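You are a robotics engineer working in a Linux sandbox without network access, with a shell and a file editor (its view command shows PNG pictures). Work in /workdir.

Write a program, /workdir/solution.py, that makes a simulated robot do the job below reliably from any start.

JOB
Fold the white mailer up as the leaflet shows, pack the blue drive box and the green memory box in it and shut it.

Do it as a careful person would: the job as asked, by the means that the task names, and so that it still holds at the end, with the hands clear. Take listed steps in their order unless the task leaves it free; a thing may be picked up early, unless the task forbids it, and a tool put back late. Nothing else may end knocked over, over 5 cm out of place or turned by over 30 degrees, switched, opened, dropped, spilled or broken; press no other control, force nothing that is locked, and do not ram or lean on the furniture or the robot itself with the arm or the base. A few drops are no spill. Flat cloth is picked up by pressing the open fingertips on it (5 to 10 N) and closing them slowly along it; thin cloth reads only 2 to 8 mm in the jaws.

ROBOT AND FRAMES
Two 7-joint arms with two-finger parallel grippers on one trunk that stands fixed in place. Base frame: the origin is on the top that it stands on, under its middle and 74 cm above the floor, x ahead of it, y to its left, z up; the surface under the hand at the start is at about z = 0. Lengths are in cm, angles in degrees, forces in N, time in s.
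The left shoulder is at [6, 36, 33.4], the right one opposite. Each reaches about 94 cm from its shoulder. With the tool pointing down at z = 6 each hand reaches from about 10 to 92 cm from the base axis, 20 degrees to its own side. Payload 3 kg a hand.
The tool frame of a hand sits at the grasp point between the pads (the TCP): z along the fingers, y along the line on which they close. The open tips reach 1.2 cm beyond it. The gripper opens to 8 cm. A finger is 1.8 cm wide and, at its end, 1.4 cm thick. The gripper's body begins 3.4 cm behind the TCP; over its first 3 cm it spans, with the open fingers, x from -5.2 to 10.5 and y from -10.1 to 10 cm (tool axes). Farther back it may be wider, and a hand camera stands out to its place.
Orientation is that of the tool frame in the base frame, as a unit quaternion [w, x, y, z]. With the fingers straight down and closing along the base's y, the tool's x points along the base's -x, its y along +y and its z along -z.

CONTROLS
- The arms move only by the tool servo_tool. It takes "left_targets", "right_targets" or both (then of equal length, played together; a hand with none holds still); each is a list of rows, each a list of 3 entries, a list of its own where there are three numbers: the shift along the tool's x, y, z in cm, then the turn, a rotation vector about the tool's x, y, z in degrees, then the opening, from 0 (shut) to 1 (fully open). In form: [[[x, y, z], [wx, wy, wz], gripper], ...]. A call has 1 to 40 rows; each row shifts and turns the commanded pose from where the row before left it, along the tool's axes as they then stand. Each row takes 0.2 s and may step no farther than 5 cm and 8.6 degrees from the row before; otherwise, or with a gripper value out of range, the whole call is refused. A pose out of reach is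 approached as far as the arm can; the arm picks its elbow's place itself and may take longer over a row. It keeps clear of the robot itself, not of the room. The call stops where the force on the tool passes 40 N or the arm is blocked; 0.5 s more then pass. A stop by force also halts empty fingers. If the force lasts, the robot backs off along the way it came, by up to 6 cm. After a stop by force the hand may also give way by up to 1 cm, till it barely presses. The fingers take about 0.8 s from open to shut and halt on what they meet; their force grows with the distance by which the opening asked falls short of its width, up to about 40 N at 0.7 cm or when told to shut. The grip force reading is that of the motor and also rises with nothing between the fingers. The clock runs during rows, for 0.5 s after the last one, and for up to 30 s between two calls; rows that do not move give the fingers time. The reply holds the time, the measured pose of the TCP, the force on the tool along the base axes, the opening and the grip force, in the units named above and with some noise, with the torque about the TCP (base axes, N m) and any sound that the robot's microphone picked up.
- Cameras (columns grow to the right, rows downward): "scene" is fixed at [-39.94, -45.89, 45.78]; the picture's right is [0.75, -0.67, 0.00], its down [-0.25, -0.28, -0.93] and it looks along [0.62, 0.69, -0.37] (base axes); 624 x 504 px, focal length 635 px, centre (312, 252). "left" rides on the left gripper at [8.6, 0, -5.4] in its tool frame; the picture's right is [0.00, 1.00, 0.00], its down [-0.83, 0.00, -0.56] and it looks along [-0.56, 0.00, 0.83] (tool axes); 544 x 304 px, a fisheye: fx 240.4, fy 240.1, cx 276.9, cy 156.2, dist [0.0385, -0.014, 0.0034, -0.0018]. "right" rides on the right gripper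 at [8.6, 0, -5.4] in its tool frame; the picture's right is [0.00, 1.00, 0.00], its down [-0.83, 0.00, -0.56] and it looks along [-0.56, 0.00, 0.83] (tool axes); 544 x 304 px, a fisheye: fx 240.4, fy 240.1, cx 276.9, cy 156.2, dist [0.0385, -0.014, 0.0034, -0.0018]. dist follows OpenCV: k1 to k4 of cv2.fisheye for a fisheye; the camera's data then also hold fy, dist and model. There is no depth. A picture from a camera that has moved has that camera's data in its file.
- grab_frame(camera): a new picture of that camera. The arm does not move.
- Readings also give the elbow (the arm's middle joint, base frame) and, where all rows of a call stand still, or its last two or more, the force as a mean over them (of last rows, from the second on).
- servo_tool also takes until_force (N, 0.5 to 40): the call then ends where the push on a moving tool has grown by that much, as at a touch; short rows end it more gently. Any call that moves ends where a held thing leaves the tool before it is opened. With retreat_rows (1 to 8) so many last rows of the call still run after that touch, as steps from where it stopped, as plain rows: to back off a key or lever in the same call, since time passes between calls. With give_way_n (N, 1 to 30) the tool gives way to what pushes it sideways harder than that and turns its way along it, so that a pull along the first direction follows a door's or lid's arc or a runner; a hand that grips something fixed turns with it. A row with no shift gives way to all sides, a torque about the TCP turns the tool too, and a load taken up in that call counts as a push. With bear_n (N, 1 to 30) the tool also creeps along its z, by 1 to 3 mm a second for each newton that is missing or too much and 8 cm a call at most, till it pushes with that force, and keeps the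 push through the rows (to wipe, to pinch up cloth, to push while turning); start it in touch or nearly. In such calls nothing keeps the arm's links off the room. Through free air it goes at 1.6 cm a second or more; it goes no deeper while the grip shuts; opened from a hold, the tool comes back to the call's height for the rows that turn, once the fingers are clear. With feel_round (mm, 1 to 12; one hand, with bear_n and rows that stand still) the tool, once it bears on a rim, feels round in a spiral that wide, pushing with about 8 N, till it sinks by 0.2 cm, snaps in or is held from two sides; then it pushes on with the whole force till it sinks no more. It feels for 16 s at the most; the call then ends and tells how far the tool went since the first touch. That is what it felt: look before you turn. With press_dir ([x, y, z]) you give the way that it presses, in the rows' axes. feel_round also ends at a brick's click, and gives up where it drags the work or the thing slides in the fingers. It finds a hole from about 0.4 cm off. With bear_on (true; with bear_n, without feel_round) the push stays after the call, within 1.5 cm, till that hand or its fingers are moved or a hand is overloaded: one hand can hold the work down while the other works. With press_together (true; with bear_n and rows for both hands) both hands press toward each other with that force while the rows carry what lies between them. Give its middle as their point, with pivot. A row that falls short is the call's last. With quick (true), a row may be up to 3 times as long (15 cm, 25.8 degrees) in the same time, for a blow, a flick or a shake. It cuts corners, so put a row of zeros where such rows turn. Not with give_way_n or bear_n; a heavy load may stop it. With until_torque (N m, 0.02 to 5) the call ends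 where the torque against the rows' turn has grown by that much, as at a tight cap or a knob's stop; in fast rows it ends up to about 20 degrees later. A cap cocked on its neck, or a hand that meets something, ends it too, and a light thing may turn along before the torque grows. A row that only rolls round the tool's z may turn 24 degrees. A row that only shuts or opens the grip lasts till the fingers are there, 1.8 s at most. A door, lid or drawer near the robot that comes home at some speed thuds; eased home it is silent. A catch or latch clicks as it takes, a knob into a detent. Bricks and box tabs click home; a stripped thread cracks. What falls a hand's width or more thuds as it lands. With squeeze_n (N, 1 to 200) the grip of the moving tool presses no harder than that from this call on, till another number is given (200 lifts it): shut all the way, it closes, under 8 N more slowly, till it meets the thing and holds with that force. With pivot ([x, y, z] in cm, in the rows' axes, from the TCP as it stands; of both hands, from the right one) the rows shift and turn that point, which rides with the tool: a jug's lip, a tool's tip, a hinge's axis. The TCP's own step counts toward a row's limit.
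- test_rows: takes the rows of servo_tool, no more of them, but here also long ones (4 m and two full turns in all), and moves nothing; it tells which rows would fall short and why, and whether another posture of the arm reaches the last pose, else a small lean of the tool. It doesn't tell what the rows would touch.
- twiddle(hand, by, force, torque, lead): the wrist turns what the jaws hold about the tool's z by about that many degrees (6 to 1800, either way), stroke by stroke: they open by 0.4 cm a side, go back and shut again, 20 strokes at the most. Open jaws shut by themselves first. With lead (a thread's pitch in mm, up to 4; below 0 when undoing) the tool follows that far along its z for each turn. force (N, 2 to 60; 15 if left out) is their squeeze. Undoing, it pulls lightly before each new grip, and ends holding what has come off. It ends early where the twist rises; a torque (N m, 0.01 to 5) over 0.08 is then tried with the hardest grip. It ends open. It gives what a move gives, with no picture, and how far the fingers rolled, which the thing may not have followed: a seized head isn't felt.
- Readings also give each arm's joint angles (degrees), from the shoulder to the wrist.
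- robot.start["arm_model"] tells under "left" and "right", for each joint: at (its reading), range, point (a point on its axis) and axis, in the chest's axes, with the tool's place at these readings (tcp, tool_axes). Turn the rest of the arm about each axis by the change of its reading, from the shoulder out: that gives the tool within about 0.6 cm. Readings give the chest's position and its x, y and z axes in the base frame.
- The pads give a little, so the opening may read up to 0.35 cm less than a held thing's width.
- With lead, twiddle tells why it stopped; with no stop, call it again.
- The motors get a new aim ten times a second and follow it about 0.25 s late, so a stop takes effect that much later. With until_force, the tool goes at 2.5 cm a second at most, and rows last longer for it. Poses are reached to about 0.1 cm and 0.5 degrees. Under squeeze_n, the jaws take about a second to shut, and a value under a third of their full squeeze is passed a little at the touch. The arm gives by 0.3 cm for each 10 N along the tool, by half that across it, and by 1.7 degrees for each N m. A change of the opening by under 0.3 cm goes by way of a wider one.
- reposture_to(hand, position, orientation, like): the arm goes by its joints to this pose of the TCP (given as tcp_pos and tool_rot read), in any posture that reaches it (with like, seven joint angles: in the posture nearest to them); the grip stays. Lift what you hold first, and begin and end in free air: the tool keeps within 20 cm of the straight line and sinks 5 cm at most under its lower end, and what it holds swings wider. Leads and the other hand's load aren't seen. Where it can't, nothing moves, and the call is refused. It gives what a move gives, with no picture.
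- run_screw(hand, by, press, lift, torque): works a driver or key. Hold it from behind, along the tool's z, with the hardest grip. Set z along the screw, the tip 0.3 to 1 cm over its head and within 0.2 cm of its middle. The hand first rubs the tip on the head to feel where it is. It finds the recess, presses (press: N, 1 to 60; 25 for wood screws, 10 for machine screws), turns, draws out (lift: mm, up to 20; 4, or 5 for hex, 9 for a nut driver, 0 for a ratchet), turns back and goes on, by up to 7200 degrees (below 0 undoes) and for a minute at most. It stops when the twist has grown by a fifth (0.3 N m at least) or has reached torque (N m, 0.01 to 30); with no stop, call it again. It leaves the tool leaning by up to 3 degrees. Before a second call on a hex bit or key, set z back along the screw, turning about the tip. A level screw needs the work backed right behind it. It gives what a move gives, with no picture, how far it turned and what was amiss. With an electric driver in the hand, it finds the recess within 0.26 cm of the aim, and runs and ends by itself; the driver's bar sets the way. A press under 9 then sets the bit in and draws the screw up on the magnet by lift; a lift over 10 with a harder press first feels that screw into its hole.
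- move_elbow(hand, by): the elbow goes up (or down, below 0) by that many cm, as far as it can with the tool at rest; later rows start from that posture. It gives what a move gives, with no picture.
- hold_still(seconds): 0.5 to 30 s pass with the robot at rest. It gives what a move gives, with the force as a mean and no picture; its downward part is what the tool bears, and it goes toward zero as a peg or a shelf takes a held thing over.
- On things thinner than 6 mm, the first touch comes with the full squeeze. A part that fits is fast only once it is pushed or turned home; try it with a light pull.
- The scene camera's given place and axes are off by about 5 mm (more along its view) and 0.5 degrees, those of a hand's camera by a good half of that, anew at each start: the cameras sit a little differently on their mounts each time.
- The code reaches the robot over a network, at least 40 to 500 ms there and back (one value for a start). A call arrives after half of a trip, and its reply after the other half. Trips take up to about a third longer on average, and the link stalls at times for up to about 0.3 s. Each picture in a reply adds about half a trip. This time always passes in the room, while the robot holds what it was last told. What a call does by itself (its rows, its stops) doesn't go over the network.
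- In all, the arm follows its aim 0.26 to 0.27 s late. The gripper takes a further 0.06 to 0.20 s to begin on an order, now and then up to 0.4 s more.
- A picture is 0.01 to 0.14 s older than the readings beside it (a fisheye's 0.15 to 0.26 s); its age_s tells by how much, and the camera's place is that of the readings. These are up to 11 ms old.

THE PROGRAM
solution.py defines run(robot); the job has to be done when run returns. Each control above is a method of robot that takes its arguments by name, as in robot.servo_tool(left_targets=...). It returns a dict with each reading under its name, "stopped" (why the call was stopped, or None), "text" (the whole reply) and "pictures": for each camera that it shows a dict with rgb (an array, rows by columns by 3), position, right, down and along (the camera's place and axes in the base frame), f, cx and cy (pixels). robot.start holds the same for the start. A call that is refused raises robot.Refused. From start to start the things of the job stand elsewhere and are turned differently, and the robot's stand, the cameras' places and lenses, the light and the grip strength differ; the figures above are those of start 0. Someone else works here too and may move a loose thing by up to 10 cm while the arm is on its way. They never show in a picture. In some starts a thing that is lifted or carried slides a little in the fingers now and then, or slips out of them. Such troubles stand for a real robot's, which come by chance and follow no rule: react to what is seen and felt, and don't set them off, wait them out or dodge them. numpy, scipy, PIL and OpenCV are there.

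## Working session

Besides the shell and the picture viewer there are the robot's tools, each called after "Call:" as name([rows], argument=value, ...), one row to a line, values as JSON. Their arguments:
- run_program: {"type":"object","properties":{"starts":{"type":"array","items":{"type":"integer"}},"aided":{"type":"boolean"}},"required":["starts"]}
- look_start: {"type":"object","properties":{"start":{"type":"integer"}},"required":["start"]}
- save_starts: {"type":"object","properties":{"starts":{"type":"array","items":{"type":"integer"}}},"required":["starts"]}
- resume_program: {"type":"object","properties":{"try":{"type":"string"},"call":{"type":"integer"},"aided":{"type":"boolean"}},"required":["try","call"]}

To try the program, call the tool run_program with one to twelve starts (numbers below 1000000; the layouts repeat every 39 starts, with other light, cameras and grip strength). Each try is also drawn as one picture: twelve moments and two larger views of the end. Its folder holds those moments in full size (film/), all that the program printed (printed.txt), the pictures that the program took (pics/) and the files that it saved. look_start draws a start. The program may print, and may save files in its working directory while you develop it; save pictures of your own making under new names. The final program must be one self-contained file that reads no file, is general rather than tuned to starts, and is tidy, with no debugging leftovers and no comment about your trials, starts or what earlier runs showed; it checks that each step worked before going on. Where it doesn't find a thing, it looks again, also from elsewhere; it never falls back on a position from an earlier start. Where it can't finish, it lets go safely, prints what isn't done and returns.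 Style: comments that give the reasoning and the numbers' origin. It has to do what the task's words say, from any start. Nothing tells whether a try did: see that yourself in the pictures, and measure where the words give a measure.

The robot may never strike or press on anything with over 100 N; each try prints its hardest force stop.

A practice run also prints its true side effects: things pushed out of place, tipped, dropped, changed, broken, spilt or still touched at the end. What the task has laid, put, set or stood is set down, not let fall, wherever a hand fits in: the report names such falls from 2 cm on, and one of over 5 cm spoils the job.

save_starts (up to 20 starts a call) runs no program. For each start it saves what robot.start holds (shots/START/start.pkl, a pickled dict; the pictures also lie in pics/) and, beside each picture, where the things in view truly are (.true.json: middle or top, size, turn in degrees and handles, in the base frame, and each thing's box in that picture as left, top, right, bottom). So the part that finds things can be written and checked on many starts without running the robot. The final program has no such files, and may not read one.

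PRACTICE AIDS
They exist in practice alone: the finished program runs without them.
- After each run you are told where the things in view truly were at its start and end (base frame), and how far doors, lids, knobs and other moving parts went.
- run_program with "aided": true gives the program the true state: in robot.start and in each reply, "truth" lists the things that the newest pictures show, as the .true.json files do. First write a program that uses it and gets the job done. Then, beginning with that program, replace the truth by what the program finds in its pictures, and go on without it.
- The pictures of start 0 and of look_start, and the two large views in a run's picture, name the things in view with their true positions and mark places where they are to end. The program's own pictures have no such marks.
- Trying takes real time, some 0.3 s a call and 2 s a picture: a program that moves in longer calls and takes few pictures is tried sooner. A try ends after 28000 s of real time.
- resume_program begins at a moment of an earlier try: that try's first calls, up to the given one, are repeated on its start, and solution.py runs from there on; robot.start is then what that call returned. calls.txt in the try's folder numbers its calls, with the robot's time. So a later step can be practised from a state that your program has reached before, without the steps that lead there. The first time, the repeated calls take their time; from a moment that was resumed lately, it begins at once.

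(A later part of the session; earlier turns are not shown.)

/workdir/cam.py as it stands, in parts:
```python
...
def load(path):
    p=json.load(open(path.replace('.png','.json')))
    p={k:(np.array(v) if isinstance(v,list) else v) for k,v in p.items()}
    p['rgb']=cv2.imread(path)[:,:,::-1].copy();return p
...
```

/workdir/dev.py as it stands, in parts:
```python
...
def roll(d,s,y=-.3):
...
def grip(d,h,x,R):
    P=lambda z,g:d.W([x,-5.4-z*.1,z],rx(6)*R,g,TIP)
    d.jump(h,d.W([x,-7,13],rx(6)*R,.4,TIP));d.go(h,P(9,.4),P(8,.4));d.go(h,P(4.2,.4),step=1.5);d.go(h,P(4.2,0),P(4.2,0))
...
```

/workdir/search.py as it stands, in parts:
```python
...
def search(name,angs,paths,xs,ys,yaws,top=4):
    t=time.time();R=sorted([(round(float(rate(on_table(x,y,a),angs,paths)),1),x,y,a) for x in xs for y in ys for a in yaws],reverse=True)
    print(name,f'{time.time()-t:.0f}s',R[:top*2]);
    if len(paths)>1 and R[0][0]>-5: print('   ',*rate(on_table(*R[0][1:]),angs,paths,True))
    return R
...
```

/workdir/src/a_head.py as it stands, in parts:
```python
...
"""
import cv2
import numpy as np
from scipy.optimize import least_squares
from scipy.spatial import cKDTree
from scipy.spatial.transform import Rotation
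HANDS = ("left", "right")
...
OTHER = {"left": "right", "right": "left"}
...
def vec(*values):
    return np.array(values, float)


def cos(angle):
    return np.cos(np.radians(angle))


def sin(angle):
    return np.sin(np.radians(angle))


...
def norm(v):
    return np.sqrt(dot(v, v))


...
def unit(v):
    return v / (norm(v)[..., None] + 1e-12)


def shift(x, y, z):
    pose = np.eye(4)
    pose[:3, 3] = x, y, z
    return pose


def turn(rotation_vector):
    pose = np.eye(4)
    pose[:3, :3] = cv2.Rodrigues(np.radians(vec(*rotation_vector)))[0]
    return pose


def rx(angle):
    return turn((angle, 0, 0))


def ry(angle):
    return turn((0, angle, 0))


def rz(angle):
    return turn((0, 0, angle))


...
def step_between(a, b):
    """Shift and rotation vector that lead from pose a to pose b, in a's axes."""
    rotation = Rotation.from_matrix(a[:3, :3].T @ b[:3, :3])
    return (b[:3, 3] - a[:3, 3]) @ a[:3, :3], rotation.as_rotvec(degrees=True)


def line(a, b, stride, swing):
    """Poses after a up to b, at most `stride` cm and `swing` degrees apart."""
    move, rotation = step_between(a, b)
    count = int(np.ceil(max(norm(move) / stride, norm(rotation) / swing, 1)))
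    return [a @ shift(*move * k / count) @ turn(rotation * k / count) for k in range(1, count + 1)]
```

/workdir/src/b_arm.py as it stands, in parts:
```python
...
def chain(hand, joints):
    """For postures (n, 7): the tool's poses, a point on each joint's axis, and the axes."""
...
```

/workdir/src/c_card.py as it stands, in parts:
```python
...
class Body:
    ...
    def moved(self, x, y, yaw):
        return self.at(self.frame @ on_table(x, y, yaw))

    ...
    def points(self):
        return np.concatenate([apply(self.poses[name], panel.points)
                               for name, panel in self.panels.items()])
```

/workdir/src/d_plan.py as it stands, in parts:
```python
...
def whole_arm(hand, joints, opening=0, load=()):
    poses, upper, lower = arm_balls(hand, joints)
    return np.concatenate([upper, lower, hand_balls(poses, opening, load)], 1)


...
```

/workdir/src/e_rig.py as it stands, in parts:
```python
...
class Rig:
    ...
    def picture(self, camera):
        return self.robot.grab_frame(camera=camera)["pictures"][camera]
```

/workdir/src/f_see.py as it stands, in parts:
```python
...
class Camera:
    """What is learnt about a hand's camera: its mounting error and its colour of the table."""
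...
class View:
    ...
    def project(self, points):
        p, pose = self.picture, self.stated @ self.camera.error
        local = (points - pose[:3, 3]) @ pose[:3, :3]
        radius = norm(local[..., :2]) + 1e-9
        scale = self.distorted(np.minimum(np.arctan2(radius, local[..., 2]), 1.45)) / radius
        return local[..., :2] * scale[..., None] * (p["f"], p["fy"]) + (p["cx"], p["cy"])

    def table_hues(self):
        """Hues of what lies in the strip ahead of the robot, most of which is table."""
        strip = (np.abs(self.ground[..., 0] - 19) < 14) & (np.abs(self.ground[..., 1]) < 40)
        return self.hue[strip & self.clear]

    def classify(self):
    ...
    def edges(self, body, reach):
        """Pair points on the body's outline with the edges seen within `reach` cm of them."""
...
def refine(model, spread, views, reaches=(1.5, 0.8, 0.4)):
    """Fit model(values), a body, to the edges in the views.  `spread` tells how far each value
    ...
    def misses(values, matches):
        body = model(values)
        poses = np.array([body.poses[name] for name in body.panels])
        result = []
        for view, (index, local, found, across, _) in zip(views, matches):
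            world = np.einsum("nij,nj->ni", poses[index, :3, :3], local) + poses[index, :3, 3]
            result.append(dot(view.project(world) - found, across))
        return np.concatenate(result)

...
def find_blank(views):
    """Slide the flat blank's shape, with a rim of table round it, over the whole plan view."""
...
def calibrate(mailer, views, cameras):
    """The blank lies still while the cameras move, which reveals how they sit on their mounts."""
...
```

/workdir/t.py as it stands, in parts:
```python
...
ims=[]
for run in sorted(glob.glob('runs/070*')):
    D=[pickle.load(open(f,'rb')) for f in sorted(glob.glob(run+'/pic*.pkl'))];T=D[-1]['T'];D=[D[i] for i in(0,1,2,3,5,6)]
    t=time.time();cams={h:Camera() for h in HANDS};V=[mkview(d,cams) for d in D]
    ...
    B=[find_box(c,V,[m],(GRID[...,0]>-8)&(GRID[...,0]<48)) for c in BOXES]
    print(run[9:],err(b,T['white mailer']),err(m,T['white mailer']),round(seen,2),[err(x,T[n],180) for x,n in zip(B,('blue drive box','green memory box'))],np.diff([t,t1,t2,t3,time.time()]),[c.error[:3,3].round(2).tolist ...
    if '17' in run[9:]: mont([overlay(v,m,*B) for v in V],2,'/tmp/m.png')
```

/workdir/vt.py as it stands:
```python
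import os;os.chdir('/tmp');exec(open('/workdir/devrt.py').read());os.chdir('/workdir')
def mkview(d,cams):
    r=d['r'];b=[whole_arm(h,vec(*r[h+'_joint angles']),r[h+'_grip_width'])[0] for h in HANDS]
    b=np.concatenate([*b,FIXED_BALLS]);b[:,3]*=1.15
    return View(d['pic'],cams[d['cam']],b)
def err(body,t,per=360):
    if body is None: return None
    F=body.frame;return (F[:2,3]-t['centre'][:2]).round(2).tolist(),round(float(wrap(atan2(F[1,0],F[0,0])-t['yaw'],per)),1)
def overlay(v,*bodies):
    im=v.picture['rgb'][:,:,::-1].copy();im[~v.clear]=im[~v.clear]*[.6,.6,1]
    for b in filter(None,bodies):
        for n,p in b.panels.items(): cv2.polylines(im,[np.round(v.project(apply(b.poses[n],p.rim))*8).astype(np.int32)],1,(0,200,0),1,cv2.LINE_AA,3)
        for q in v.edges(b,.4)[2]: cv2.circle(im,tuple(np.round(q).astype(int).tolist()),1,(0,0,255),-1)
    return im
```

View /tmp/m.png

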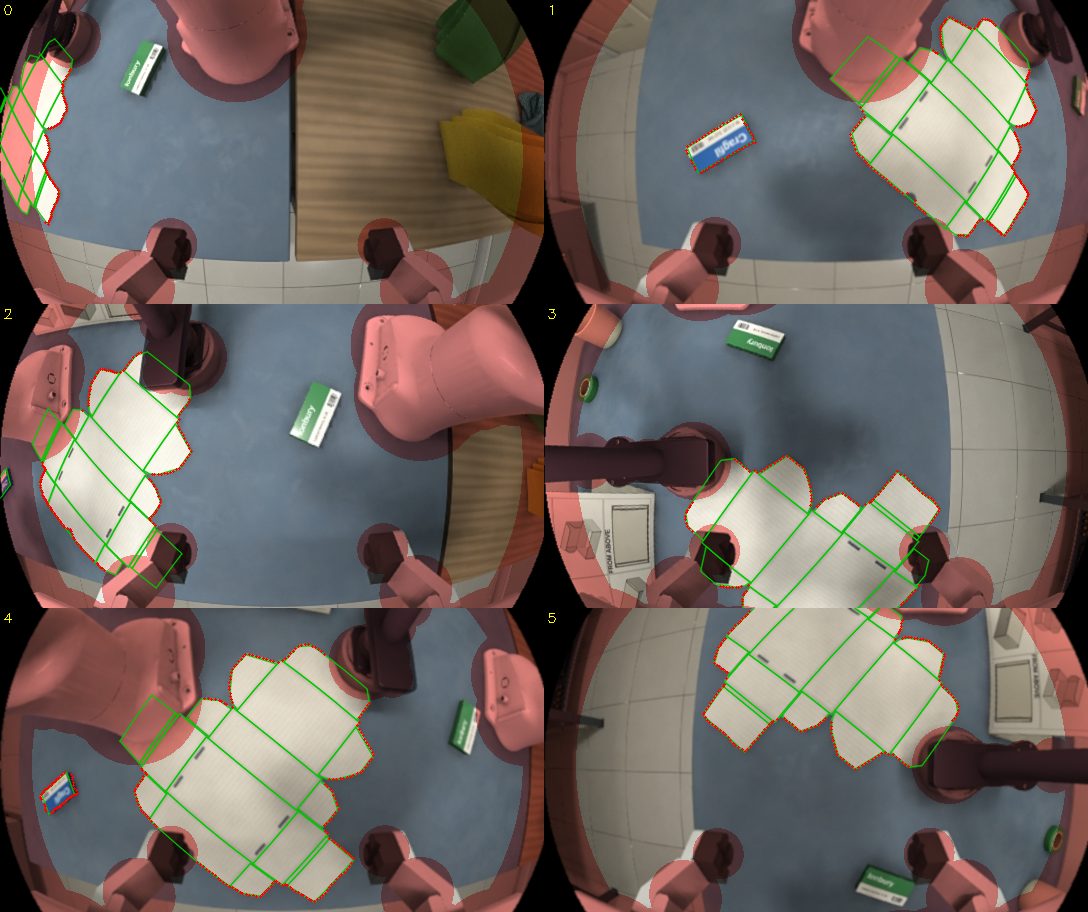

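```bash
cd /workdir; cat > t2.py <<'E'
from vt import *
np.set_printoptions(precision=2)
for run in sorted(glob.glob('runs/070*')):
    D=[pickle.load(open(f,'rb')) for f in sorted(glob.glob(run+'/pic*.pkl'))];T=D[-1]['T'];D=[D[i] for i in(0,1,2,3,5,6)]
    cams={h:Camera() for h in HANDS};V=[mkview(d,cams) for d in D]
    for c in cams.values():
        H=np.concatenate([v.table_hues() for v in V if v.camera is c]);c.table_hue=np.median(H[H[:,0]>np.percentile(H[:,0],85)-.12],0)
    for v in V: v.classify();v.f0=(v.picture['f'],v.picture['fy'])
    b=find_blank(V);m0,_=refine(lambda v:b.moved(*v),(3,3,8),V);m,seen=calibrate(b,V,cams.values())
    def rms(m):
        o=[]
        for v in V:
            i,l,f,a,_=v.edges(m,.4);P=np.array([m.poses[n] for n in m.panels]);w=np.einsum("nij,nj->ni",P[i,:3,:3],l)+P[i,:3,3];o.append(dot(v.project(w)-f,a))
        o=np.concatenate(o);return round(np.median(o),2),round(np.abs(o).mean(),2)
    t=T['white mailer'];print(run[9:],t['centre'],t['yaw'],'raw',err(m0,t),'cal',err(m,t),rms(m),*[np.concatenate(step_between(np.eye(4),c.error)) for c in cams.values()])
    print('    single',[err(refine(lambda x:m.moved(*x),(3,3,8),[v])[0],t) for v in V[2:]])
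    def model(x):
        for c,e in zip(cams.values(),x[3:].reshape(-1,7)):
            c.error=shift(*e[:3])@turn(e[3:6])
            for v in V:
                if v.camera is c: v.picture['f'],v.picture['fy']=vec(*v.f0)*(1+e[6]/100)
        model.x=x
        return m.moved(*x[:3])
    m2,_=refine(model,[3,3,8]+([.3]*6+[2])*2,V,(1,.5,.4));print('    f',err(m2,t),rms(m2),model.x[3:])
E
python t2.py | sed 's/np.float64//g;s/  */ /g'
```

```text
start17 [21.9, -21.2, 0.2] 51.0 raw ([0.24, -0.04], 0.4) cal ([0.07, 0.15], 0.4) ((-0.03), (0.48)) [-0.2 -0.06 0.64 -0.1 0.06 -0.01] [ 0.16 -0.03 0.81 -0.19 0.14 -0.38]
 single [([0.02, 0.2], 0.2), ([0.1, 0.15], 0.5), ([0.04, 0.23], 0.4), ([0.05, 0.13], 0.3)]
 f ([0.06, 0.14], 0.4) ((-0.02), (0.49)) [-0.03 -0.09 0.23 -0.13 -0.19 -0. 0.97 0.09 -0.01 0.47 -0.16 0.26 -0.39 0.76]
start2 [8.0, 16.6, 0.2] -52.0 raw ([0.1, 0.01], -0.1) cal ([-0.05, -0.18], -0.2) ((-0.13), (0.4)) [-0.25 -0.2 0.16 0.01 -0.13 0.01] [0.14 0.18 0.95 0.05 0.08 0.12]
 single [([-0.08, -0.24], -0.3), ([-0.04, -0.22], -0.2), ([-0.09, -0.12], -0.2), ([-0.02, -0.14], -0.4)]
 f ([-0.05, -0.18], -0.2) ((-0.12), (0.41)) [-0.24 -0.19 0.11 0.01 -0.15 0.01 0.1 -0.03 0.18 0.57 0.05 0.34 0.13 0.95]
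start25 [17.7, 0.1, 0.2] 106.0 raw ([-0.15, -0.08], -0.2) cal ([-0.24, 0.04], -0.3) ((-0.12), (0.33)) [ 0.12 -0.06 0.32 -0.05 -0.13 0. ] [ 0.4 -0.11 0.01 0.2 0.21 -0.05]
 single [([-0.26, 0.05], -0.3), ([-0.26, 0.04], -0.3), ([-0.24, 0.07], -0.3), ([-0.23, 0.02], -0.3)]
 f ([-0.24, 0.05], -0.3) ((-0.12), (0.33)) [ 0.16 -0.05 0.21 -0.03 -0.19 0. 0.3 0.42 -0.11 0.05 0.19 0.19 -0.05 -0.1 ]
start26 [4.0, -18.9, 0.2] -77.0 raw ([0.2, 0.31], -0.5) cal ([0.14, 0.25], -0.4) ((-0.09), (0.44)) [-0.02 0.34 0.2 -0.08 -0.12 -0.31] [-0.09 -0.13 -0.33 0.06 0.34 -0.05]
 single [([0.13, 0.2], -0.3), ([0.16, 0.22], -0.3), ([0.13, 0.31], -0.4), ([0.14, 0.27], -0.5)]
 f ([0.14, 0.25], -0.4) ((-0.1), (0.44)) [ 0. 0.34 0.17 -0.07 -0.14 -0.31 0.09 0. -0.18 -0.02 -0.01 0.21 -0.06 -0.75]
start33 [20.1, 21.7, 0.2] 70.0 raw ([-0.37, -0.07], 0.5) cal ([-0.19, -0.19], 0.3) ((-0.11), (0.46)) [ 0.02 0.21 -0.04 -0.22 0.08 0.4 ] [-0.01 0.03 0.37 -0.04 0.08 -0.03]
 single [([-0.26, -0.3], 0.2), ([-0.2, -0.22], 0.3), ([-0.18, -0.09], 0.3), ([-0.19, -0.17], 0.5)]
 f ([-0.2, -0.19], 0.3) ((-0.1), (0.45)) [-0.04 0.19 0.24 -0.25 0.16 0.4 -0.64 -0.04 0.03 0.32 -0.04 0.12 -0.04 0.14]
start8 [8.9, -17.5, 0.2] -74.0 raw ([0.04, 0.04], -0.2) cal ([-0.17, 0.26], -0.4) ((-0.12), (0.51)) [-0.03 0.26 0.06 0.17 0.09 -0.08] [ 0.31 -0.26 -0.08 0.08 0.04 0.08]
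 single [([-0.15, 0.08], -0.5), ([-0.08, 0.25], -0.3), ([-0.23, 0.33], -0.5), ([-0.16, 0.31], -0.3)]
 f ([-0.17, 0.26], -0.4) ((-0.12), (0.51)) [-0.03 0.26 0.06 0.17 0.09 -0.08 0. 0.33 -0.27 -0.03 0.07 0.02 0.08 -0.11]
```

```bash
cd /workdir; cat > t2.py <<'E'
from vt import *
np.set_printoptions(precision=2)
for run in sorted(glob.glob('runs/070*')):
    D=[pickle.load(open(f,'rb')) for f in sorted(glob.glob(run+'/pic*.pkl'))];T=D[-1]['T'];D=D[:8]
    cams={h:Camera() for h in HANDS};V=[mkview(d,cams) for d in D]
    for c in cams.values():
        H=np.concatenate([v.table_hues() for v in V if v.camera is c]);c.table_hue=np.median(H[H[:,0]>np.percentile(H[:,0],85)-.12],0)
    for v in V: v.classify()
    b=find_blank(V);m,_=refine(lambda v:b.moved(*v),(3,3,8),V);t=T['white mailer']
    print(run[9:],[err(refine(lambda x:m.moved(*x),(3,3,8),[V[k]])[0],t) for k in(2,3,5,6)])
    print('     ',[err(calibrate(m,[v for v in V if v.camera is c],[c])[0],t) for c in cams.values()],*[np.concatenate(step_between(np.eye(4),c.error)) for c in cams.values()])
    for k in(2,):
        r=D[k]['r'];h=D[k]['cam'];P=shift(*r[h+'_tcp_pos']);P[:3,:3]=Rotation.from_quat(np.roll(r[h+'_tool_rot'],-1)).as_matrix()
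        print('      mount',*step_between(P@CAMERA_MOUNT,V[k].stated),'fk',*step_between(chain(h,vec(*r[h+'_joint angles']))[0][0],P))
E
python t2.py | sed 's/np.float64//g;s/  */ /g'
```

```text
start17 [([0.22, -0.1], 0.5), ([0.35, 0.05], 0.7), ([0.22, 0.01], 0.4), ([0.35, -0.14], 0.2)]
 [([-0.02, 0.15], 0.2), ([0.06, 0.07], 0.4)] [-0.13 -0.04 0.66 -0.05 -0.08 0.15] [ 0.2 -0.11 0.74 -0.24 0.11 -0.31]
 mount [ 0.05 0.04 -0.02] [-0.26 0.05 0.02] fk [ 0.03 -0.05 0.02] [0.03 0.06 0.05]
start2 [([0.1, 0.06], -0.2), ([0.28, -0.41], -0.1), ([-0.29, 0.07], 0.5), ([0.01, -0.4], 0.7)]
 [([-0.08, -0.2], -0.2), ([-0.05, -0.12], -0.3)] [-0.3 -0.19 0.16 0.03 -0.11 -0.03] [0.14 0.25 0.9 0.1 0.1 0.11]
 mount [-0.04 -0.09 -0.01] [-0.12 -0.18 0.05] fk [-0.01 -0.01 -0.05] [-0.05 -0.01 -0.05]
start25 [([-0.24, -0.06], -0.2), ([-0.31, 0.04], -0.3), ([0.02, -0.48], -0.3), ([0.31, 0.28], -0.3)]
 [([-0.29, 0.06], -0.4), ([-0.22, 0.02], -0.3)] [ 0.1 -0.07 0.33 -0.04 -0.13 0.04] [ 0.39 -0.11 0.01 0.2 0.2 0.01]
 mount [ 0.07 -0.09 -0.04] [-0.12 -0.12 0.02] fk [ 0. -0.03 -0.03] [ 0.09 -0.01 -0.08]
start26 [([-0.44, 0.26], -0.6), ([0.14, 0.66], -0.6), ([0.34, 0.16], -0.4), ([0.33, 0.52], -0.5)]
 [([0.14, 0.21], -0.3), ([0.15, 0.23], -0.3)] [-0.02 0.37 0.19 -0.04 -0.14 -0.33] [-0.03 -0.16 -0.35 0.02 0.27 -0.08]
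 mount [ 0.08 -0.01 -0.02] [-0.3 0.08 0.03] fk [ 0.03 -0. 0.03] [0.05 0.06 0.04]
start33 [([-0.67, -0.35], 0.6), ([-0.42, 0.13], 0.7), ([-0.19, 0.05], 0.2), ([-0.1, -0.21], 0.2)]
 [([-0.3, -0.1], 0.3), ([-0.03, -0.15], 0.1)] [-0.12 0.08 -0.03 -0.22 0.16 0.33] [-0.11 0.09 0.27 0.02 0.14 0.17]
 mount [ 0.04 -0.09 -0.02] [-0.22 -0.12 0.01] fk [ 0. -0.02 0.03] [-0.07 0. 0.05]
start8 [([-0.35, -0.01], -0.6), ([-0.14, 0.4], -0.4), ([0.09, -0.03], -0.4), ([0.23, 0.62], -0.2)]
 [([0.06, 0.12], -0.2), ([-0.22, 0.25], -0.2)] [ 0.16 0.35 -0.04 0.16 -0.03 -0.32] [ 0.34 -0.33 -0.1 0.04 0.13 -0.01]
 mount [-0. -0.07 -0.02] [-0.17 -0.22 0.11] fk [0.01 0.02 0.01] [-0.01 -0.08 -0.04]
```

```bash
cd /workdir
cat runs/0[4-6]*/log.txt | grep '>>' | sed 's/[0-9.-]\+/N/g' | sort | uniq -c | sort -rn | cut -c1-230 | head -20; sed 's/  */ /g' runs/056_start10/log.txt | cut -c1-170
```

```text
     12    >> the left forearm leant on something, up to N N
      9    >> hardest press of base, trunk or arm so far: N N
      8    >> stopped in row N (left hand): the force on the tool passed its limit at N N (the readings are from after the stop); the commanded pose is now the measured one
      5    >> stopped in row N (right hand): the force on the tool passed its limit at N N (the readings are from after the stop); the commanded pose is now the measured one
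      4    >> the right forearm leant on something, up to N N
      4    >> stopped in row N (left hand): the held thing left the tool; the commanded pose is now the measured one
      2    >> heard: click, click
      1    >> the right upper arm leant on something, up to N N
      1    >> stopped in row N (right hand): the arm was blocked (forearm on something outside); the commanded pose is now the measured one
      1    >> stopped in row N (left hand): the arm was blocked; the commanded pose is now the measured one
      1    >> stopped in row N (left hand): the arm was blocked (hand on something outside); the commanded pose is now the measured one
      1    >> stopped in row N (left hand): the arm was blocked (forearm on something outside); the commanded pose is now the measured one
      1    >> right hand out of reach, approached as far as the arm can: row N (row N: the arm would meet the robot's body; short by N cm and N degrees)
      1    >> right hand out of reach, approached as far as the arm can: row N (row N: the arm would meet the other arm; short by N cm and N degrees)
      1    >> right hand out of reach, approached as far as the arm can: row N (row N: joint N, N at its end (N is at the shoulder); short by N cm and N degrees)
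      1    >> right hand out of reach, approached as far as the arm can: row N (row N: joint N at its end (N is at the shoulder); short by N cm and N degrees)
jump right [ 20. 24. 1. 155. 110. 71. 0.] 0 [7.4, 8.4, 7.8, 162.4, 100.8, 75.0, 9.2]
4 S r:[-9.1 1. 7.9] F[-1.8 -0.4 29.3] w7.91 |M[0. 0.1 0.2] 0 0 B=42 F=44 lbe=82 lfe=81 rbe=83 rfe=82 ri=3 ro=17 rt=11
5 S r:[-9.2 -0.7 7.6] F[-3.6 -4.7 25.3] w7.85 |M[0. 0.1 0.2] 0 0 B=58 F=44 lbe=81 lfe=81 rbe=83 rfe=82 ri=3 ro=17 rt=11
6 S r:[-9.2 -0.9 7.2] F[-3.4 -0.9 34.6] w7.92 |M[0. 0.1 0.2] 0 0 B=59 F=44 lbe=81 lfe=81 rbe=83 rfe=82 ri=3 ro=17 rt=11
7 S r:[-9.2 -0.2 6.9] F[-1.5 0.7 25.5] w4.93 |M[0. 0.1 0.2] 0 0 B=66 F=65 lbe=80 lfe=81 rbe=83 rfe=82 ri=3 ro=17 rt=11
8 S r:[-9.1 -0. 6.4] F[-3.1 -1. 19.3] w2.91 |M[0. 0.1 0.2] 0 0 B=75 F=76 lbe=81 lfe=82 rfe=82 ri=3 ro=17 rt=11
9 S r:[-9.2 -0. 6. ] F[-0.6 -0.4 16.2] w1.29 |M[0. 0.1 0.2] 0 0 B=83 F=85 lbe=80 lfe=82 rfe=82 ri=3 ro=17 rt=11
10 S r:[-9.2 0. 5.7] F[-2.5 0.4 21.7] w0.8 |M[0. 0.1 0.2] 0 0 B=86 F=88 lbe=80 lfe=81 rfe=82 ri=3 ro=17 rt=11
12 start l:[21.6 -0.3 4.7] F[-0.3 -0.3 0. ] w0.03 |M[0. 0. 0.2] 0 0 B=89 F=91 lbe=79 lfe=81 rbe=83 rfe=82 ri=3 ro=15 rt=11
13 60 l:[16. -0.3 10.6] F[1.9 1.4 0.4] w0.03 |M[0. 0. 0.2] 1 0 B=89 F=91 lbe=80 lfe=81 rbe=85 rfe=87 ri=11 ro=43 rt=24
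14 90 l:[10.2 -0.3 12.1] F[-0.3 0.6 0.6] w0.03 |M[0. 0. 0.2] 1 0 B=89 F=91 lbe=80 lfe=81 rbe=88 rfe=89 ri=10 ro=75 rt=24
17 178 l:[ 7.3 -0.1 7.5] F[-0. -1.1 2. ] w3.96 |M[0. 0. 0.2] 0 0 B=89 F=91 lbe=79 lfe=81 rbe=89 rfe=89 ri=14 ro=87 rt=80
18 down l:[ 7. -0.1 3.7] F[ 0.8 -1.5 1.1] w4.03 |M[0. 0. 0.2] 0 0 B=89 F=91 lbe=79 lfe=81 rbe=90 rfe=90 ri=40 ro=90 rt=99
19 shut l:[ 8.5 -0.3 3.7] F[0.5 0.7 8.6] w0.88 |M[-0. -0.1 0.2] 0 0 B=89 F=91 lbe=79 lfe=80 rbe=90 rfe=90 ri=110 ro=90 rt=70
[20.1, 18.5, 19.3, 154.0, -34.5, 10.0, -105.3]
20 press l:[ 8.5 -0.3 3.7] F[-0.4 -0.2 0.3] w1.17 |M[0. 0. 0.2] 0 0 B=89 F=91 lbe=79 lfe=81 rbe=90 rfe=90 ri=103 ro=90 rt=76
 >> heard: click, click
21 press l:[ 8.4 -0.4 2.8] F[ 0.6 4.9 13.5] w1.17 |M[-0. -0.1 0.2] 0 0 B=89 F=91 lbe=79 lfe=81 rbe=90 rfe=90 ri=93 ro=90 rt=87
22 press l:[ 8.4 -0.4 2.8] F[-0.4 4.9 23.8] w1.17 |M[-0. -0.1 0.2] 0 0 B=89 F=91 lbe=79 lfe=80 rbe=90 rfe=90 ri=91 ro=90 rt=90
24 open l:[ 8.4 -0.5 2.8] F[ 0. 0. -0.2] w4.0 r:[-9.2 -0.1 5.6] F[-1.4 -0.7 15.9] w0.26 |M[-0. -0.1 0.2] 0 0 B=89 F=91 lbe=79 lfe=80 rbe=90 rfe=90 ri=91 ro=90 rt=89
25 end l:[ 8.5 -0.7 9.9] F[ 0.3 0.7 -0.2] w4.0 r:[-9.2 -0.1 5.6] F[-1. -0.2 14.2] w0.26 |M[-0. -0.1 0.2] 0 0 F=91 lbe=79 lfe=80 rbe=90 rfe=90 ri=91 ro=90 rt=89
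27 free l:[ 8.5 -0.7 9.9] F[0.9 0.3 1. ] w4.0 r:[-9.2 0. 7.7] F[ 0.2 -0.5 -0.6] w0.31 |M[-0. -0.1 0.2] 0 0 B=84 F=88 lbe=78 lfe=80 rbe=89 rfe=90 ri=91 ro=90 rt=89
```

```bash
cd /workdir; cat > src/e_rig.py <<'E'
# ---------------------------------------------------------------- driving the robot

class Mishap(Exception):
    """A move was stopped, or did not feel as it should; the step is tried again."""


class Way(NamedTuple):
    """A waypoint.  A stroke is a list of them that begins in free air."""
    pose: np.ndarray
    opening: float
    stride: float = 2.5  # cm a row on the way there, which sets the speed
    force: float = 0     # push by which the waypoint is felt for, along the way there
    squeeze: float = 200


class Rig:
    """The robot's controls in terms of base-frame poses."""

    def __init__(self, robot):
        self.robot, self.reading = robot, robot.start
        self.aim = {hand: Way(self.pose(hand), min(self.width(hand), 8)) for hand in HANDS}
        self.clicks = 0

    def pose(self, hand):
        pose = shift(*self.reading[hand + "_tcp_pos"])
        pose[:3, :3] = Rotation.from_quat(np.roll(self.reading[hand + "_tool_rot"], -1)).as_matrix()
        return pose

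    def joints(self, hand):
        return vec(*self.reading[hand + "_joint angles"])

    def force(self, hand):
        return vec(*self.reading[hand + "_contact_force"])

    def width(self, hand):
        return max(self.reading[hand + "_grip_width"], 0)

    def balls(self, hand):
        return whole_arm(hand, self.joints(hand), self.width(hand))[0]

    def call(self, control, **arguments):
        try:
            self.reading = getattr(self.robot, control)(**arguments)
        except self.robot.Refused as refusal:
            raise Mishap(str(refusal)) from None
        self.clicks += self.reading["text"].count("click")

    def take_aim(self, *hands):
        for hand in hands:
            self.aim[hand] = self.aim[hand]._replace(pose=self.pose(hand))

    def play(self, hand, ways):
        steps = [self.aim[hand]]
        for way in ways:
            poses = line(steps[-1].pose, way.pose, way.stride, min(8, 2 + 4 * way.stride))
            steps += [way._replace(pose=pose) for pose in poses]
        del steps[0]
        while steps:
            part = list(takewhile(lambda way: way.squeeze == steps[0].squeeze, steps[:40]))
            rows = [[*np.array(step_between(a.pose, b.pose)).tolist(), float(b.opening) / 8]
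                    for a, b in zip([self.aim[hand]] + part, part)]
            self.call("servo_tool", squeeze_n=part[0].squeeze, **{hand + "_targets": rows})
            text, other_aim = self.reading["text"], self.aim[OTHER[hand]]
            stop = re.search(r"stopped in row (\d+)", text)
            part = part[:max(int(stop[1]), 1)] if stop else part
            self.aim[hand], steps = part[-1], steps[len(part):]
            if self.reading["stopped"]:
                self.take_aim(*HANDS)  # a stop makes both hands aim at where they are
                if "left the tool" not in text:
                    raise Mishap(self.reading["stopped"])
                # Card that gives way in the jaws counts as having left them: take the hold up
                # again and go on.  Real losses show in the opening, which the carrier checks.
                self.play(OTHER[hand], [other_aim._replace(stride=0.2)])
            elif "out of reach" in text:
                self.take_aim(hand)
                if norm(step_between(self.pose(hand), part[-1].pose)[0]) > 1.5:
                    raise Mishap("a pose was out of reach")

    def nudge(self, hand, move, stride=1):
        aim = self.aim[hand]
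        self.play(hand, [aim._replace(pose=shift(*move) @ aim.pose, stride=stride)])

    def feel(self, hand, direction, force):
        """Go on or back till the hand pushes with this force, and tell by how much."""
        gone = 0
        for _ in range(8):
            missing = force + self.force(hand) @ direction
            if abs(missing) < 1.5 + 0.1 * force or gone > 0.8:
                break
            step = min(missing / 33, 0.4)  # the arm gives by 0.3 cm for 10 N
            self.nudge(hand, direction * step, 0.1)
            gone += step
        if missing > 0.6 * force:
            raise Mishap("the %s hand met nothing where it should" % hand)
        return direction * gone

    def perform(self, hand, frame, stroke):
        """Play a stroke that is given in this frame.  What is felt shifts the rest of it."""
        ways = []
        for before, way in zip(stroke[:1] + stroke, stroke):
            ways.append(way._replace(pose=frame @ way.pose))
            if way.force:
                self.play(hand, ways)
                direction = unit((frame @ (way.pose - before.pose))[:3, 3])
                frame, ways = shift(*self.feel(hand, direction, way.force)) @ frame, []
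        self.play(hand, ways)

    def reposture(self, hand, joints):
        pose = chain(hand, joints)[0][0]
        turned = np.roll(Rotation.from_matrix(pose[:3, :3]).as_quat(), 1)
        self.call("reposture_to", hand=hand, position=pose[:3, 3].tolist(),
                  orientation=turned.tolist(), like=joints.tolist())
        self.take_aim(hand)
        if self.reading["stopped"]:
            raise Mishap(self.reading["stopped"])

    def picture(self, camera):
        return self.robot.grab_frame(camera=camera)["pictures"][camera]


E
cat > src/g_strokes.py <<'E'
# ---------------------------------------------------------------- strokes
# All are given in the mailer's frame.  A crease that is held at an angle for some seconds
# springs back to about 0.65 of it less 8 degrees, so flaps are bent well past their place.

TIP = 1.22              # from the TCP to the end of the fingers
FINGER = (0.89, 1.34)   # half the width of a fingertip, and its thickness
DWELL = 20              # rows, 4 s


def attitude(side, swivel=0, lean=0, pitch=0):
    """Fingers down.  With no swivel the camera faces that side and the jaws close along y; with
    -90 it faces the front.  Lean tips the wrist to that side, pitch to the front."""
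    return rx(pitch) @ ry(side * lean) @ rz(90 + side * (90 + swivel)) @ ry(180)


def tips(point, lead, rotation, opening, *manner, **named):
    """The waypoint with the fingertips at the point: their middle along the axes where lead is 0,
    and their outermost corner along those where it is 1 or -1."""
    extent = np.abs(rotation[:3, :2]) @ (FINGER[0], FINGER[1] + opening / 2)
    pose = shift(*(point - extent * lead)) @ rotation @ shift(0, 0, -TIP)
    return Way(pose, opening, *manner, **named)


def carried(way, motion, stride=1.5):
    return way._replace(pose=motion @ way.pose, stride=stride, force=0)


def bear_down(point, rotation, opening=0, force=21):
    """Press on the card.  The rotation has to be askew, for tips that lie flat catch and jerk."""
    def at(height, *manner):
        return tips(point + vec(0, 0, height), (0, 0, -1), rotation, opening, *manner)

    return [at(4), at(0.6, 1), at(-force / 33, 0.15, force)]


def drag(point, rotation, move):
    """Shift the flat blank with the edge of a fingertip; it follows by about 85 per cent."""
    stroke = bear_down(point, rotation, force=10)
    motion = shift(*move / 0.85)
    return stroke + [carried(stroke[-1], motion, 0.6), carried(stroke[0], motion)]


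def shove(points, rotation):
    """Push the flat blank by an edge, with a corner of the fingertips gliding on the table."""
    stroke = bear_down(points[0], rotation, force=5)
    glide = [carried(stroke[-1], shift(*point - points[0]), 0.4) for point in points[1:]]
    return stroke + glide + [carried(glide[-1], shift(0, 0, 4))]


def pry(side, crease, length, y, rotation, angle):
    """Raise a flap that lies flat: no finger gets under it, so it is pushed on its cut edge and
    taken up by friction, on an arc a little tighter than its own."""
    def at(out, height, *manner):
        return tips((side * (crease + out), y, height), (-side, 0, -1), rotation, 0, *manner)

    stroke = [at(length + 0.8, 4), at(length + 0.6, 0.5, 1), at(length + 0.6, -0.18, 0.1, 6),
              at(length - 0.33, -0.18, 0.1, 11)]
    for a in np.linspace(0, angle, 7)[1:]:
        radius = length - 0.35 + a / 300
        stroke.append(at(radius * cos(a), radius * sin(a) - 0.25 * cos(a), 0.6))
    return stroke


def fold_ear(side, end, angle, pitch):
    """Bend an ear of the flat back (end 1) or front wall (-1) to 140, so that it stays at 82."""
    def at(out, height, lean=0):
        rotation = attitude(side, 0, lean, pitch)
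        return tips((side * (8.5 + out), 7.7 * end, height), (-side, 0, -1), rotation, 0, 0.8)

    if angle < 16:
        stroke = pry(side, 8.5, 4.85, 7.7 * end, attitude(side, 0, -5, pitch), 58)
        stroke += [at(3.4, 4.5, -5), at(5, 3.1, -5)]
    else:
        stroke = [at(5.5, 6, -5)]
    # Now that the edge is off the table, the tip gets under it.
    stroke += [at(out, height, -2) for out, height in (
        (5.3, 1.5), (5.2, 0.4), (4.6, 0.4), (4, 1.3), (3.3, 2.1), (2, 2.9))]
    stroke += [at(3.8 * cos(a), 3.8 * sin(a)) for a in (90, 110, 130, 140)]
    return stroke + stroke[-1:] * DWELL + [at(-2, 4), at(1, 6)]


def ear_grip(side, end, angle, pitch, opening, rise=0, stride=0.8, swivel=-90):
    """The jaws across an ear that stands on its wall, with the wall at this angle."""
    along, off = 2.3, 3.9  # the ear's outer corner, which stays highest as the wall rises
    y = end * (5.4 + along * cos(angle) - off * sin(angle))
    z = CARD / 2 + along * sin(angle) + off * cos(angle) + rise
    x = side * (8.9 if opening > 3 else 8.5)  # a free ear leans outward
    return Way(shift(x, y, z) @ attitude(side, swivel, 0, pitch) @ shift(0, 0, -0.3), opening, stride)


def take_ear(side, end, angle, pitch, swivel=-90):
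    return [ear_grip(side, end, angle, pitch, opening, rise, 1, swivel)
            for opening, rise in ((4.8, 4), (4.8, 0), (2.4, 0), (0, 0), (0, 0))]


def fold_wall(side, end, angle, first, last):
    """Bend a wall to 93 by its ear, so that it stays at about 45.  The hand turns with it from
    the first to the last pitch; for the rest the ear swivels between the pads."""
    stroke = take_ear(side, end, angle, first)
    turned = min(angle + abs(last - first), 80)
    stroke += [ear_grip(side, end, angle + (turned - angle) * t, first + (last - first) * t, 0, -0.2 * t)
               for t in (0.2, 0.4, 0.6, 0.8, 1)]
    stroke += [ear_grip(side, end, a, last, 0, -0.35, 0.3) for a in ((turned + 93) / 2, 93)]
    stroke += stroke[-1:] * DWELL
    # A wall that is let snap back loses some of its fold.
    stroke += [ear_grip(side, end, 92 - a, last - end * a, 0) for a in (10, 20, 30, 42)]
    return stroke + [ear_grip(side, end, 50, last - end * 42, 4, rise, 1.5) for rise in (0, 0, 0, 5)]


def take_front(x, rotation, angle):
    """The jaws across the upright front wall, 2 cm deep."""
    wall = shift(x, -5.4, 0) @ rx(90 - angle)
    return [carried(tips((0, 0, z), (0, 0, 0), rotation, opening), wall)
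            for z, opening in ((8.5, 3.2), (4.1, 3.2), (4.1, 0), (4.1, 0))]


def carry(grip, motions):
    """Take the mailer along by a grip, and let go of it."""
    return (grip + [carried(grip[-1], motion) for motion in motions]
            + [carried(grip[k], motions[-1]) for k in (1, 1, 1, 0)])


def hold_walls(side, back, front):
    """With the hand lying level, set one finger on each ear of this side and close the jaws:
    that draws both walls upright and holds the mailer down."""
    def at(y, z, opening, pitch, *manner):
        # y and z are those of the lower inner corner of the back finger.
        pose = shift(8.1 * side, y, z) @ attitude(side, 180, 78, pitch)
        return Way(pose @ shift(FINGER[0], -np.sign(pose[1, 1]) * opening / 2, -TIP), opening, *manner)

    def ear_top(angle):
        return 5.4 + 3.95 * cos(angle) - 4.85 * sin(angle)

    # The ears' tops lie farther apart than the jaws open, so the back one is drawn in first.
    first, second = ear_top(back) - 0.25, 8.25 - ear_top(front)
    corners = np.array([(first, 5.6, 8, -8), (second, 5.3, 8, -8), (second, 5.1, 8, -1),
                        (2.5, 5.05, 5, 0), (1.5, 4.9, 3, 0), (0.7, 4.55, 1.4, 0), (0.2, 4.1, 0.4, 0)])
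    stroke = [at(first, 9, 8, -8), at(first, 6.7, 8, -8, 0.6), at(*corners[0], 0.15)]
    for a, b in zip(corners, corners[1:]):
        stroke += [at(*values, 0.15) for values in np.linspace(a, b, 5)[1:]]
    return stroke


def roll_side(side, pitch):
    """Stand a side up, roll it over the ears and press its tabs into their slots."""
    def at(x, z, opening, lean, *manner, **named):
        rotation = attitude(side, -90, lean, pitch * lean / -12)
        return tips((side * x, -0.3, z), (-side, 0, -1), rotation, opening, *manner, **named)

    # The whole strip goes up straight, or else the first crease to give takes all the bend.
    stroke = pry(side, 8.83, 12.1, -0.3, attitude(side, -90, -10, pitch), 64)
    stroke += stroke[-1:] * (DWELL // 2)
    stroke += [at(17, 10, 0, -12), at(20.6, 7, 0, -15), at(20.6, 3.3, 0, -12)]
    stroke += [at(9 + 12 * cos(a), 12 * sin(a) - 1.2, 0, max(0.3 * (a - 100), -12), 1)
               for a in (24, 30, 40, 50, 60, 70, 80, 90)]
    # Over the ears' edges, 6 cm up; the jaws open so that the other finger comes down outside.
    stroke += [at(8.83 + 4.8 * cos(a), 6.15 + 4.8 * sin(a), (a - 90) / 22, 0, 0.7)
               for a in (105, 120, 135, 150, 165, 178)]
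    stroke += [at(3.9, 5.3, 4, 0, 0.5), at(3.7, 4, 4, 0, 0.5), at(3.7, 2.3, 4, 0, 0.5)]
    # A light pinch keeps the tabs over their slots while the palm presses the wall down.
    stroke += [at(7.16, 2.3, 0, 0, 0.4, squeeze=10)] * 7
    stroke += [at(7.16, 1, 0, 0, 0.15, 22, squeeze=10)]
    return stroke + [at(5.66, z, 3, 0, 1.5) for z in (1.8, 1.8, 1.8, 8.5)]


E
python - <<'E'
s=open('/workdir/src/a_head.py').read()
s=s.replace("import cv2\n","import re\nfrom itertools import product, takewhile\nfrom typing import NamedTuple\n\nimport cv2\n",1).replace("from scipy.optimize import least_squares\n","")
open('/workdir/src/a_head.py','w').write(s)
E
sed 's/  */ /g' runs/058_start10/log.txt | cut -c1-170 | head -12;  sed 's/  */ /g' runs/050_start10/log.txt | cut -c1-130 | head -16
```

```text
6 hold l:[ 6.6 -6. 5.2] F[2.9 1.9 9.7] w0.26 |M[0. 0. 0.2] 0 0 B=84 F=84 lbe=78 lfe=80 rbe=89 rfe=89 ri=91 ro=90 rt=89
11 push r:[-22.1 -0.3 1.5] F[-14.8 0.9 9.4] w0.0 |M[-0. -0.1 0.2] 0 0 B=84 F=84 lbe=78 lfe=80 rbe=89 rfe=89 ri=91 ro=90 rt=89
12 lift r:[-15. -0.3 12. ] F[-1.3 0.5 1. ] w0.0 |M[-0. -0.1 0.2] 0 0 B=84 F=84 lbe=80 lfe=80 lo=48 rbe=89 rfe=89 ri=91 ro=90 rt=89
13 top r:[-15. -0.3 12. ] F[-2.2 1.1 1.1] w0.0 |M[-0. -0.1 0.2] 0 0 F=84 lbe=80 lfe=80 li=10 lo=48 lt=24 rbe=89 rfe=89 ri=91 ro=90 rt=89
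14 start r:[-21.7 -0.3 4.8] F[-2.9 -0.6 0.9] w0.0 |M[-0. -0.1 0.2] 0 0 B=84 F=84 lbe=81 lfe=80 lo=19 lt=11 rbe=89 rfe=89 ri=91 ro=90 rt=89
15 60 r:[-16. -0.3 10.7] F[-1.2 0.3 -0.1] w0.0 |M[-0. -0.1 0.2] 0 0 F=84 lbe=81 lfe=80 li=7 lo=47 lt=21 rbe=89 rfe=89 ri=91 ro=90 rt=89
16 90 r:[-10.4 -0.5 12. ] F[0.8 0.2 0.4] w0.0 |M[-0.1 -0.2 0.2] 0 0 F=84 lbe=87 lfe=87 li=6 lo=78 lt=20 rbe=89 rfe=89 ri=91 ro=90 rt=89
19 178 r:[-7.4 -0.3 7.6] F[ 0.1 -0.6 1.5] w3.97 |M[-0.1 -0.2 0.2] 0 0 F=84 lbe=89 lfe=89 li=11 lo=87 lt=81 rbe=89 rfe=89 ri=91 ro=90 rt=89
20 down r:[-7. -0.3 3.5] F[-1. 0. 2.5] w4.01 |M[-0.1 -0.1 0.2] 0 0 B=84 F=84 lbe=93 lfe=93 li=53 lo=90 lt=89 rbe=89 rfe=89 ri=91 ro=90 rt=89
21 shut r:[-8.5 -0.3 3.6] F[-4.5 -0. 3.5] w0.91 |M[-0. -0.1 0.2] 0 0 B=84 F=84 lbe=90 lfe=90 li=111 lo=90 lt=70 rbe=89 rfe=89 ri=91 ro=90 rt=89
[27.7, 16.5, 11.0, 157.1, -22.1, 7.5, -121.8]
22 press r:[-8.6 -0.3 3.6] F[-0. -0.1 0.2] w1.2 |M[-0. -0.1 0.2] 0 0 B=84 F=84 lbe=90 lfe=90 li=109 lo=90 lt=70 rbe=89 rfe=89 ri=91 ro=90 rt=89
jump right [ 52. 0. 0. 167. 4. 21. -44.] 0.03955895729518488 [33.4, 0.2, 18.4, 167.0, 3.3, 20.6, -43.5]
9 push r:[-14.3 7.7 1.4] F[-17.9 0.8 10. ] w0.0 |M[0. 0. 0.2] 0 0 
10 lift r:[-12. 7.8 5.6] F[-11. 2.1 14.1] w0.0 |M[0. 0. 0.2] 0 0 lbe=56
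11 rel r:[-14.7 7.6 2.9] F[-0.2 -0.3 -0.8] w0.0 |M[0. 0. 0.2] 0 0 lbe=25
12 fold r:[-6.4 7.7 3.9] F[-0.7 0.6 0.3] w0.0 |M[0. 0. 0.2] 0 0 lbe=143
14 ear r:[-10.1 7.6 7.7] F[0.2 1. 0.3] w0.0 |M[0. 0. 0.2] 0 0 lbe=82
25 push l:[14.2 7.7 1.4] F[18.8 -0.1 14.2] w0.0 |M[0. 0. 0.2] 0 0 lbe=82
26 lift l:[11.9 7.8 5.6] F[ 9.2 5.1 12.5] w0.0 |M[-0.1 0. 0.2] 1 0 lbe=82 rbe=57
27 rel l:[14.7 7.8 3. ] F[-0.2 -0.1 -0.8] w0.0 |M[-0.1 0. 0.2] 0 0 lbe=82 rbe=25
28 fold l:[6.3 7.6 3.8] F[-0.7 -0.9 0.2] w0.0 |M[-0.1 0. 0.2] 0 0 lbe=82 rbe=145
30 ear l:[10.3 7.5 7.9] F[ 0.4 0.7 -0.1] w0.0 |M[0. 0. 0.2] 0 0 lbe=82 rbe=83
36 grip l:[8.5 7.9 4.4] F[-1.4 -0.1 0.2] w0.27 |M[0. 0.1 0.2] 0 0 lbe=82 rbe=90
37 turned l:[8.5 2.7 4.2] F[ 1.8 3.1 12.6] w0.27 |M[ 0.1 -0. 0.2] 0 0 B=63 rbe=90
38 slip l:[8.6 1.9 3.5] F[-0.8 3. 17.3] w0.27 |M[ 0.1 -0. 0.2] 0 0 B=75 lbe=82 rbe=90
39 slip l:[8.6 1.2 2.5] F[-1.8 3.5 13.6] w0.27 |M[ 0.1 -0. 0.2] 0 0 B=89 lbe=82 rbe=90
42 open l:[8.5 3.9 4.6] F[-0.4 0.3 0.2] w3.95 |M[0. 0.1 0.2] 0 0 B=45 rbe=83
```

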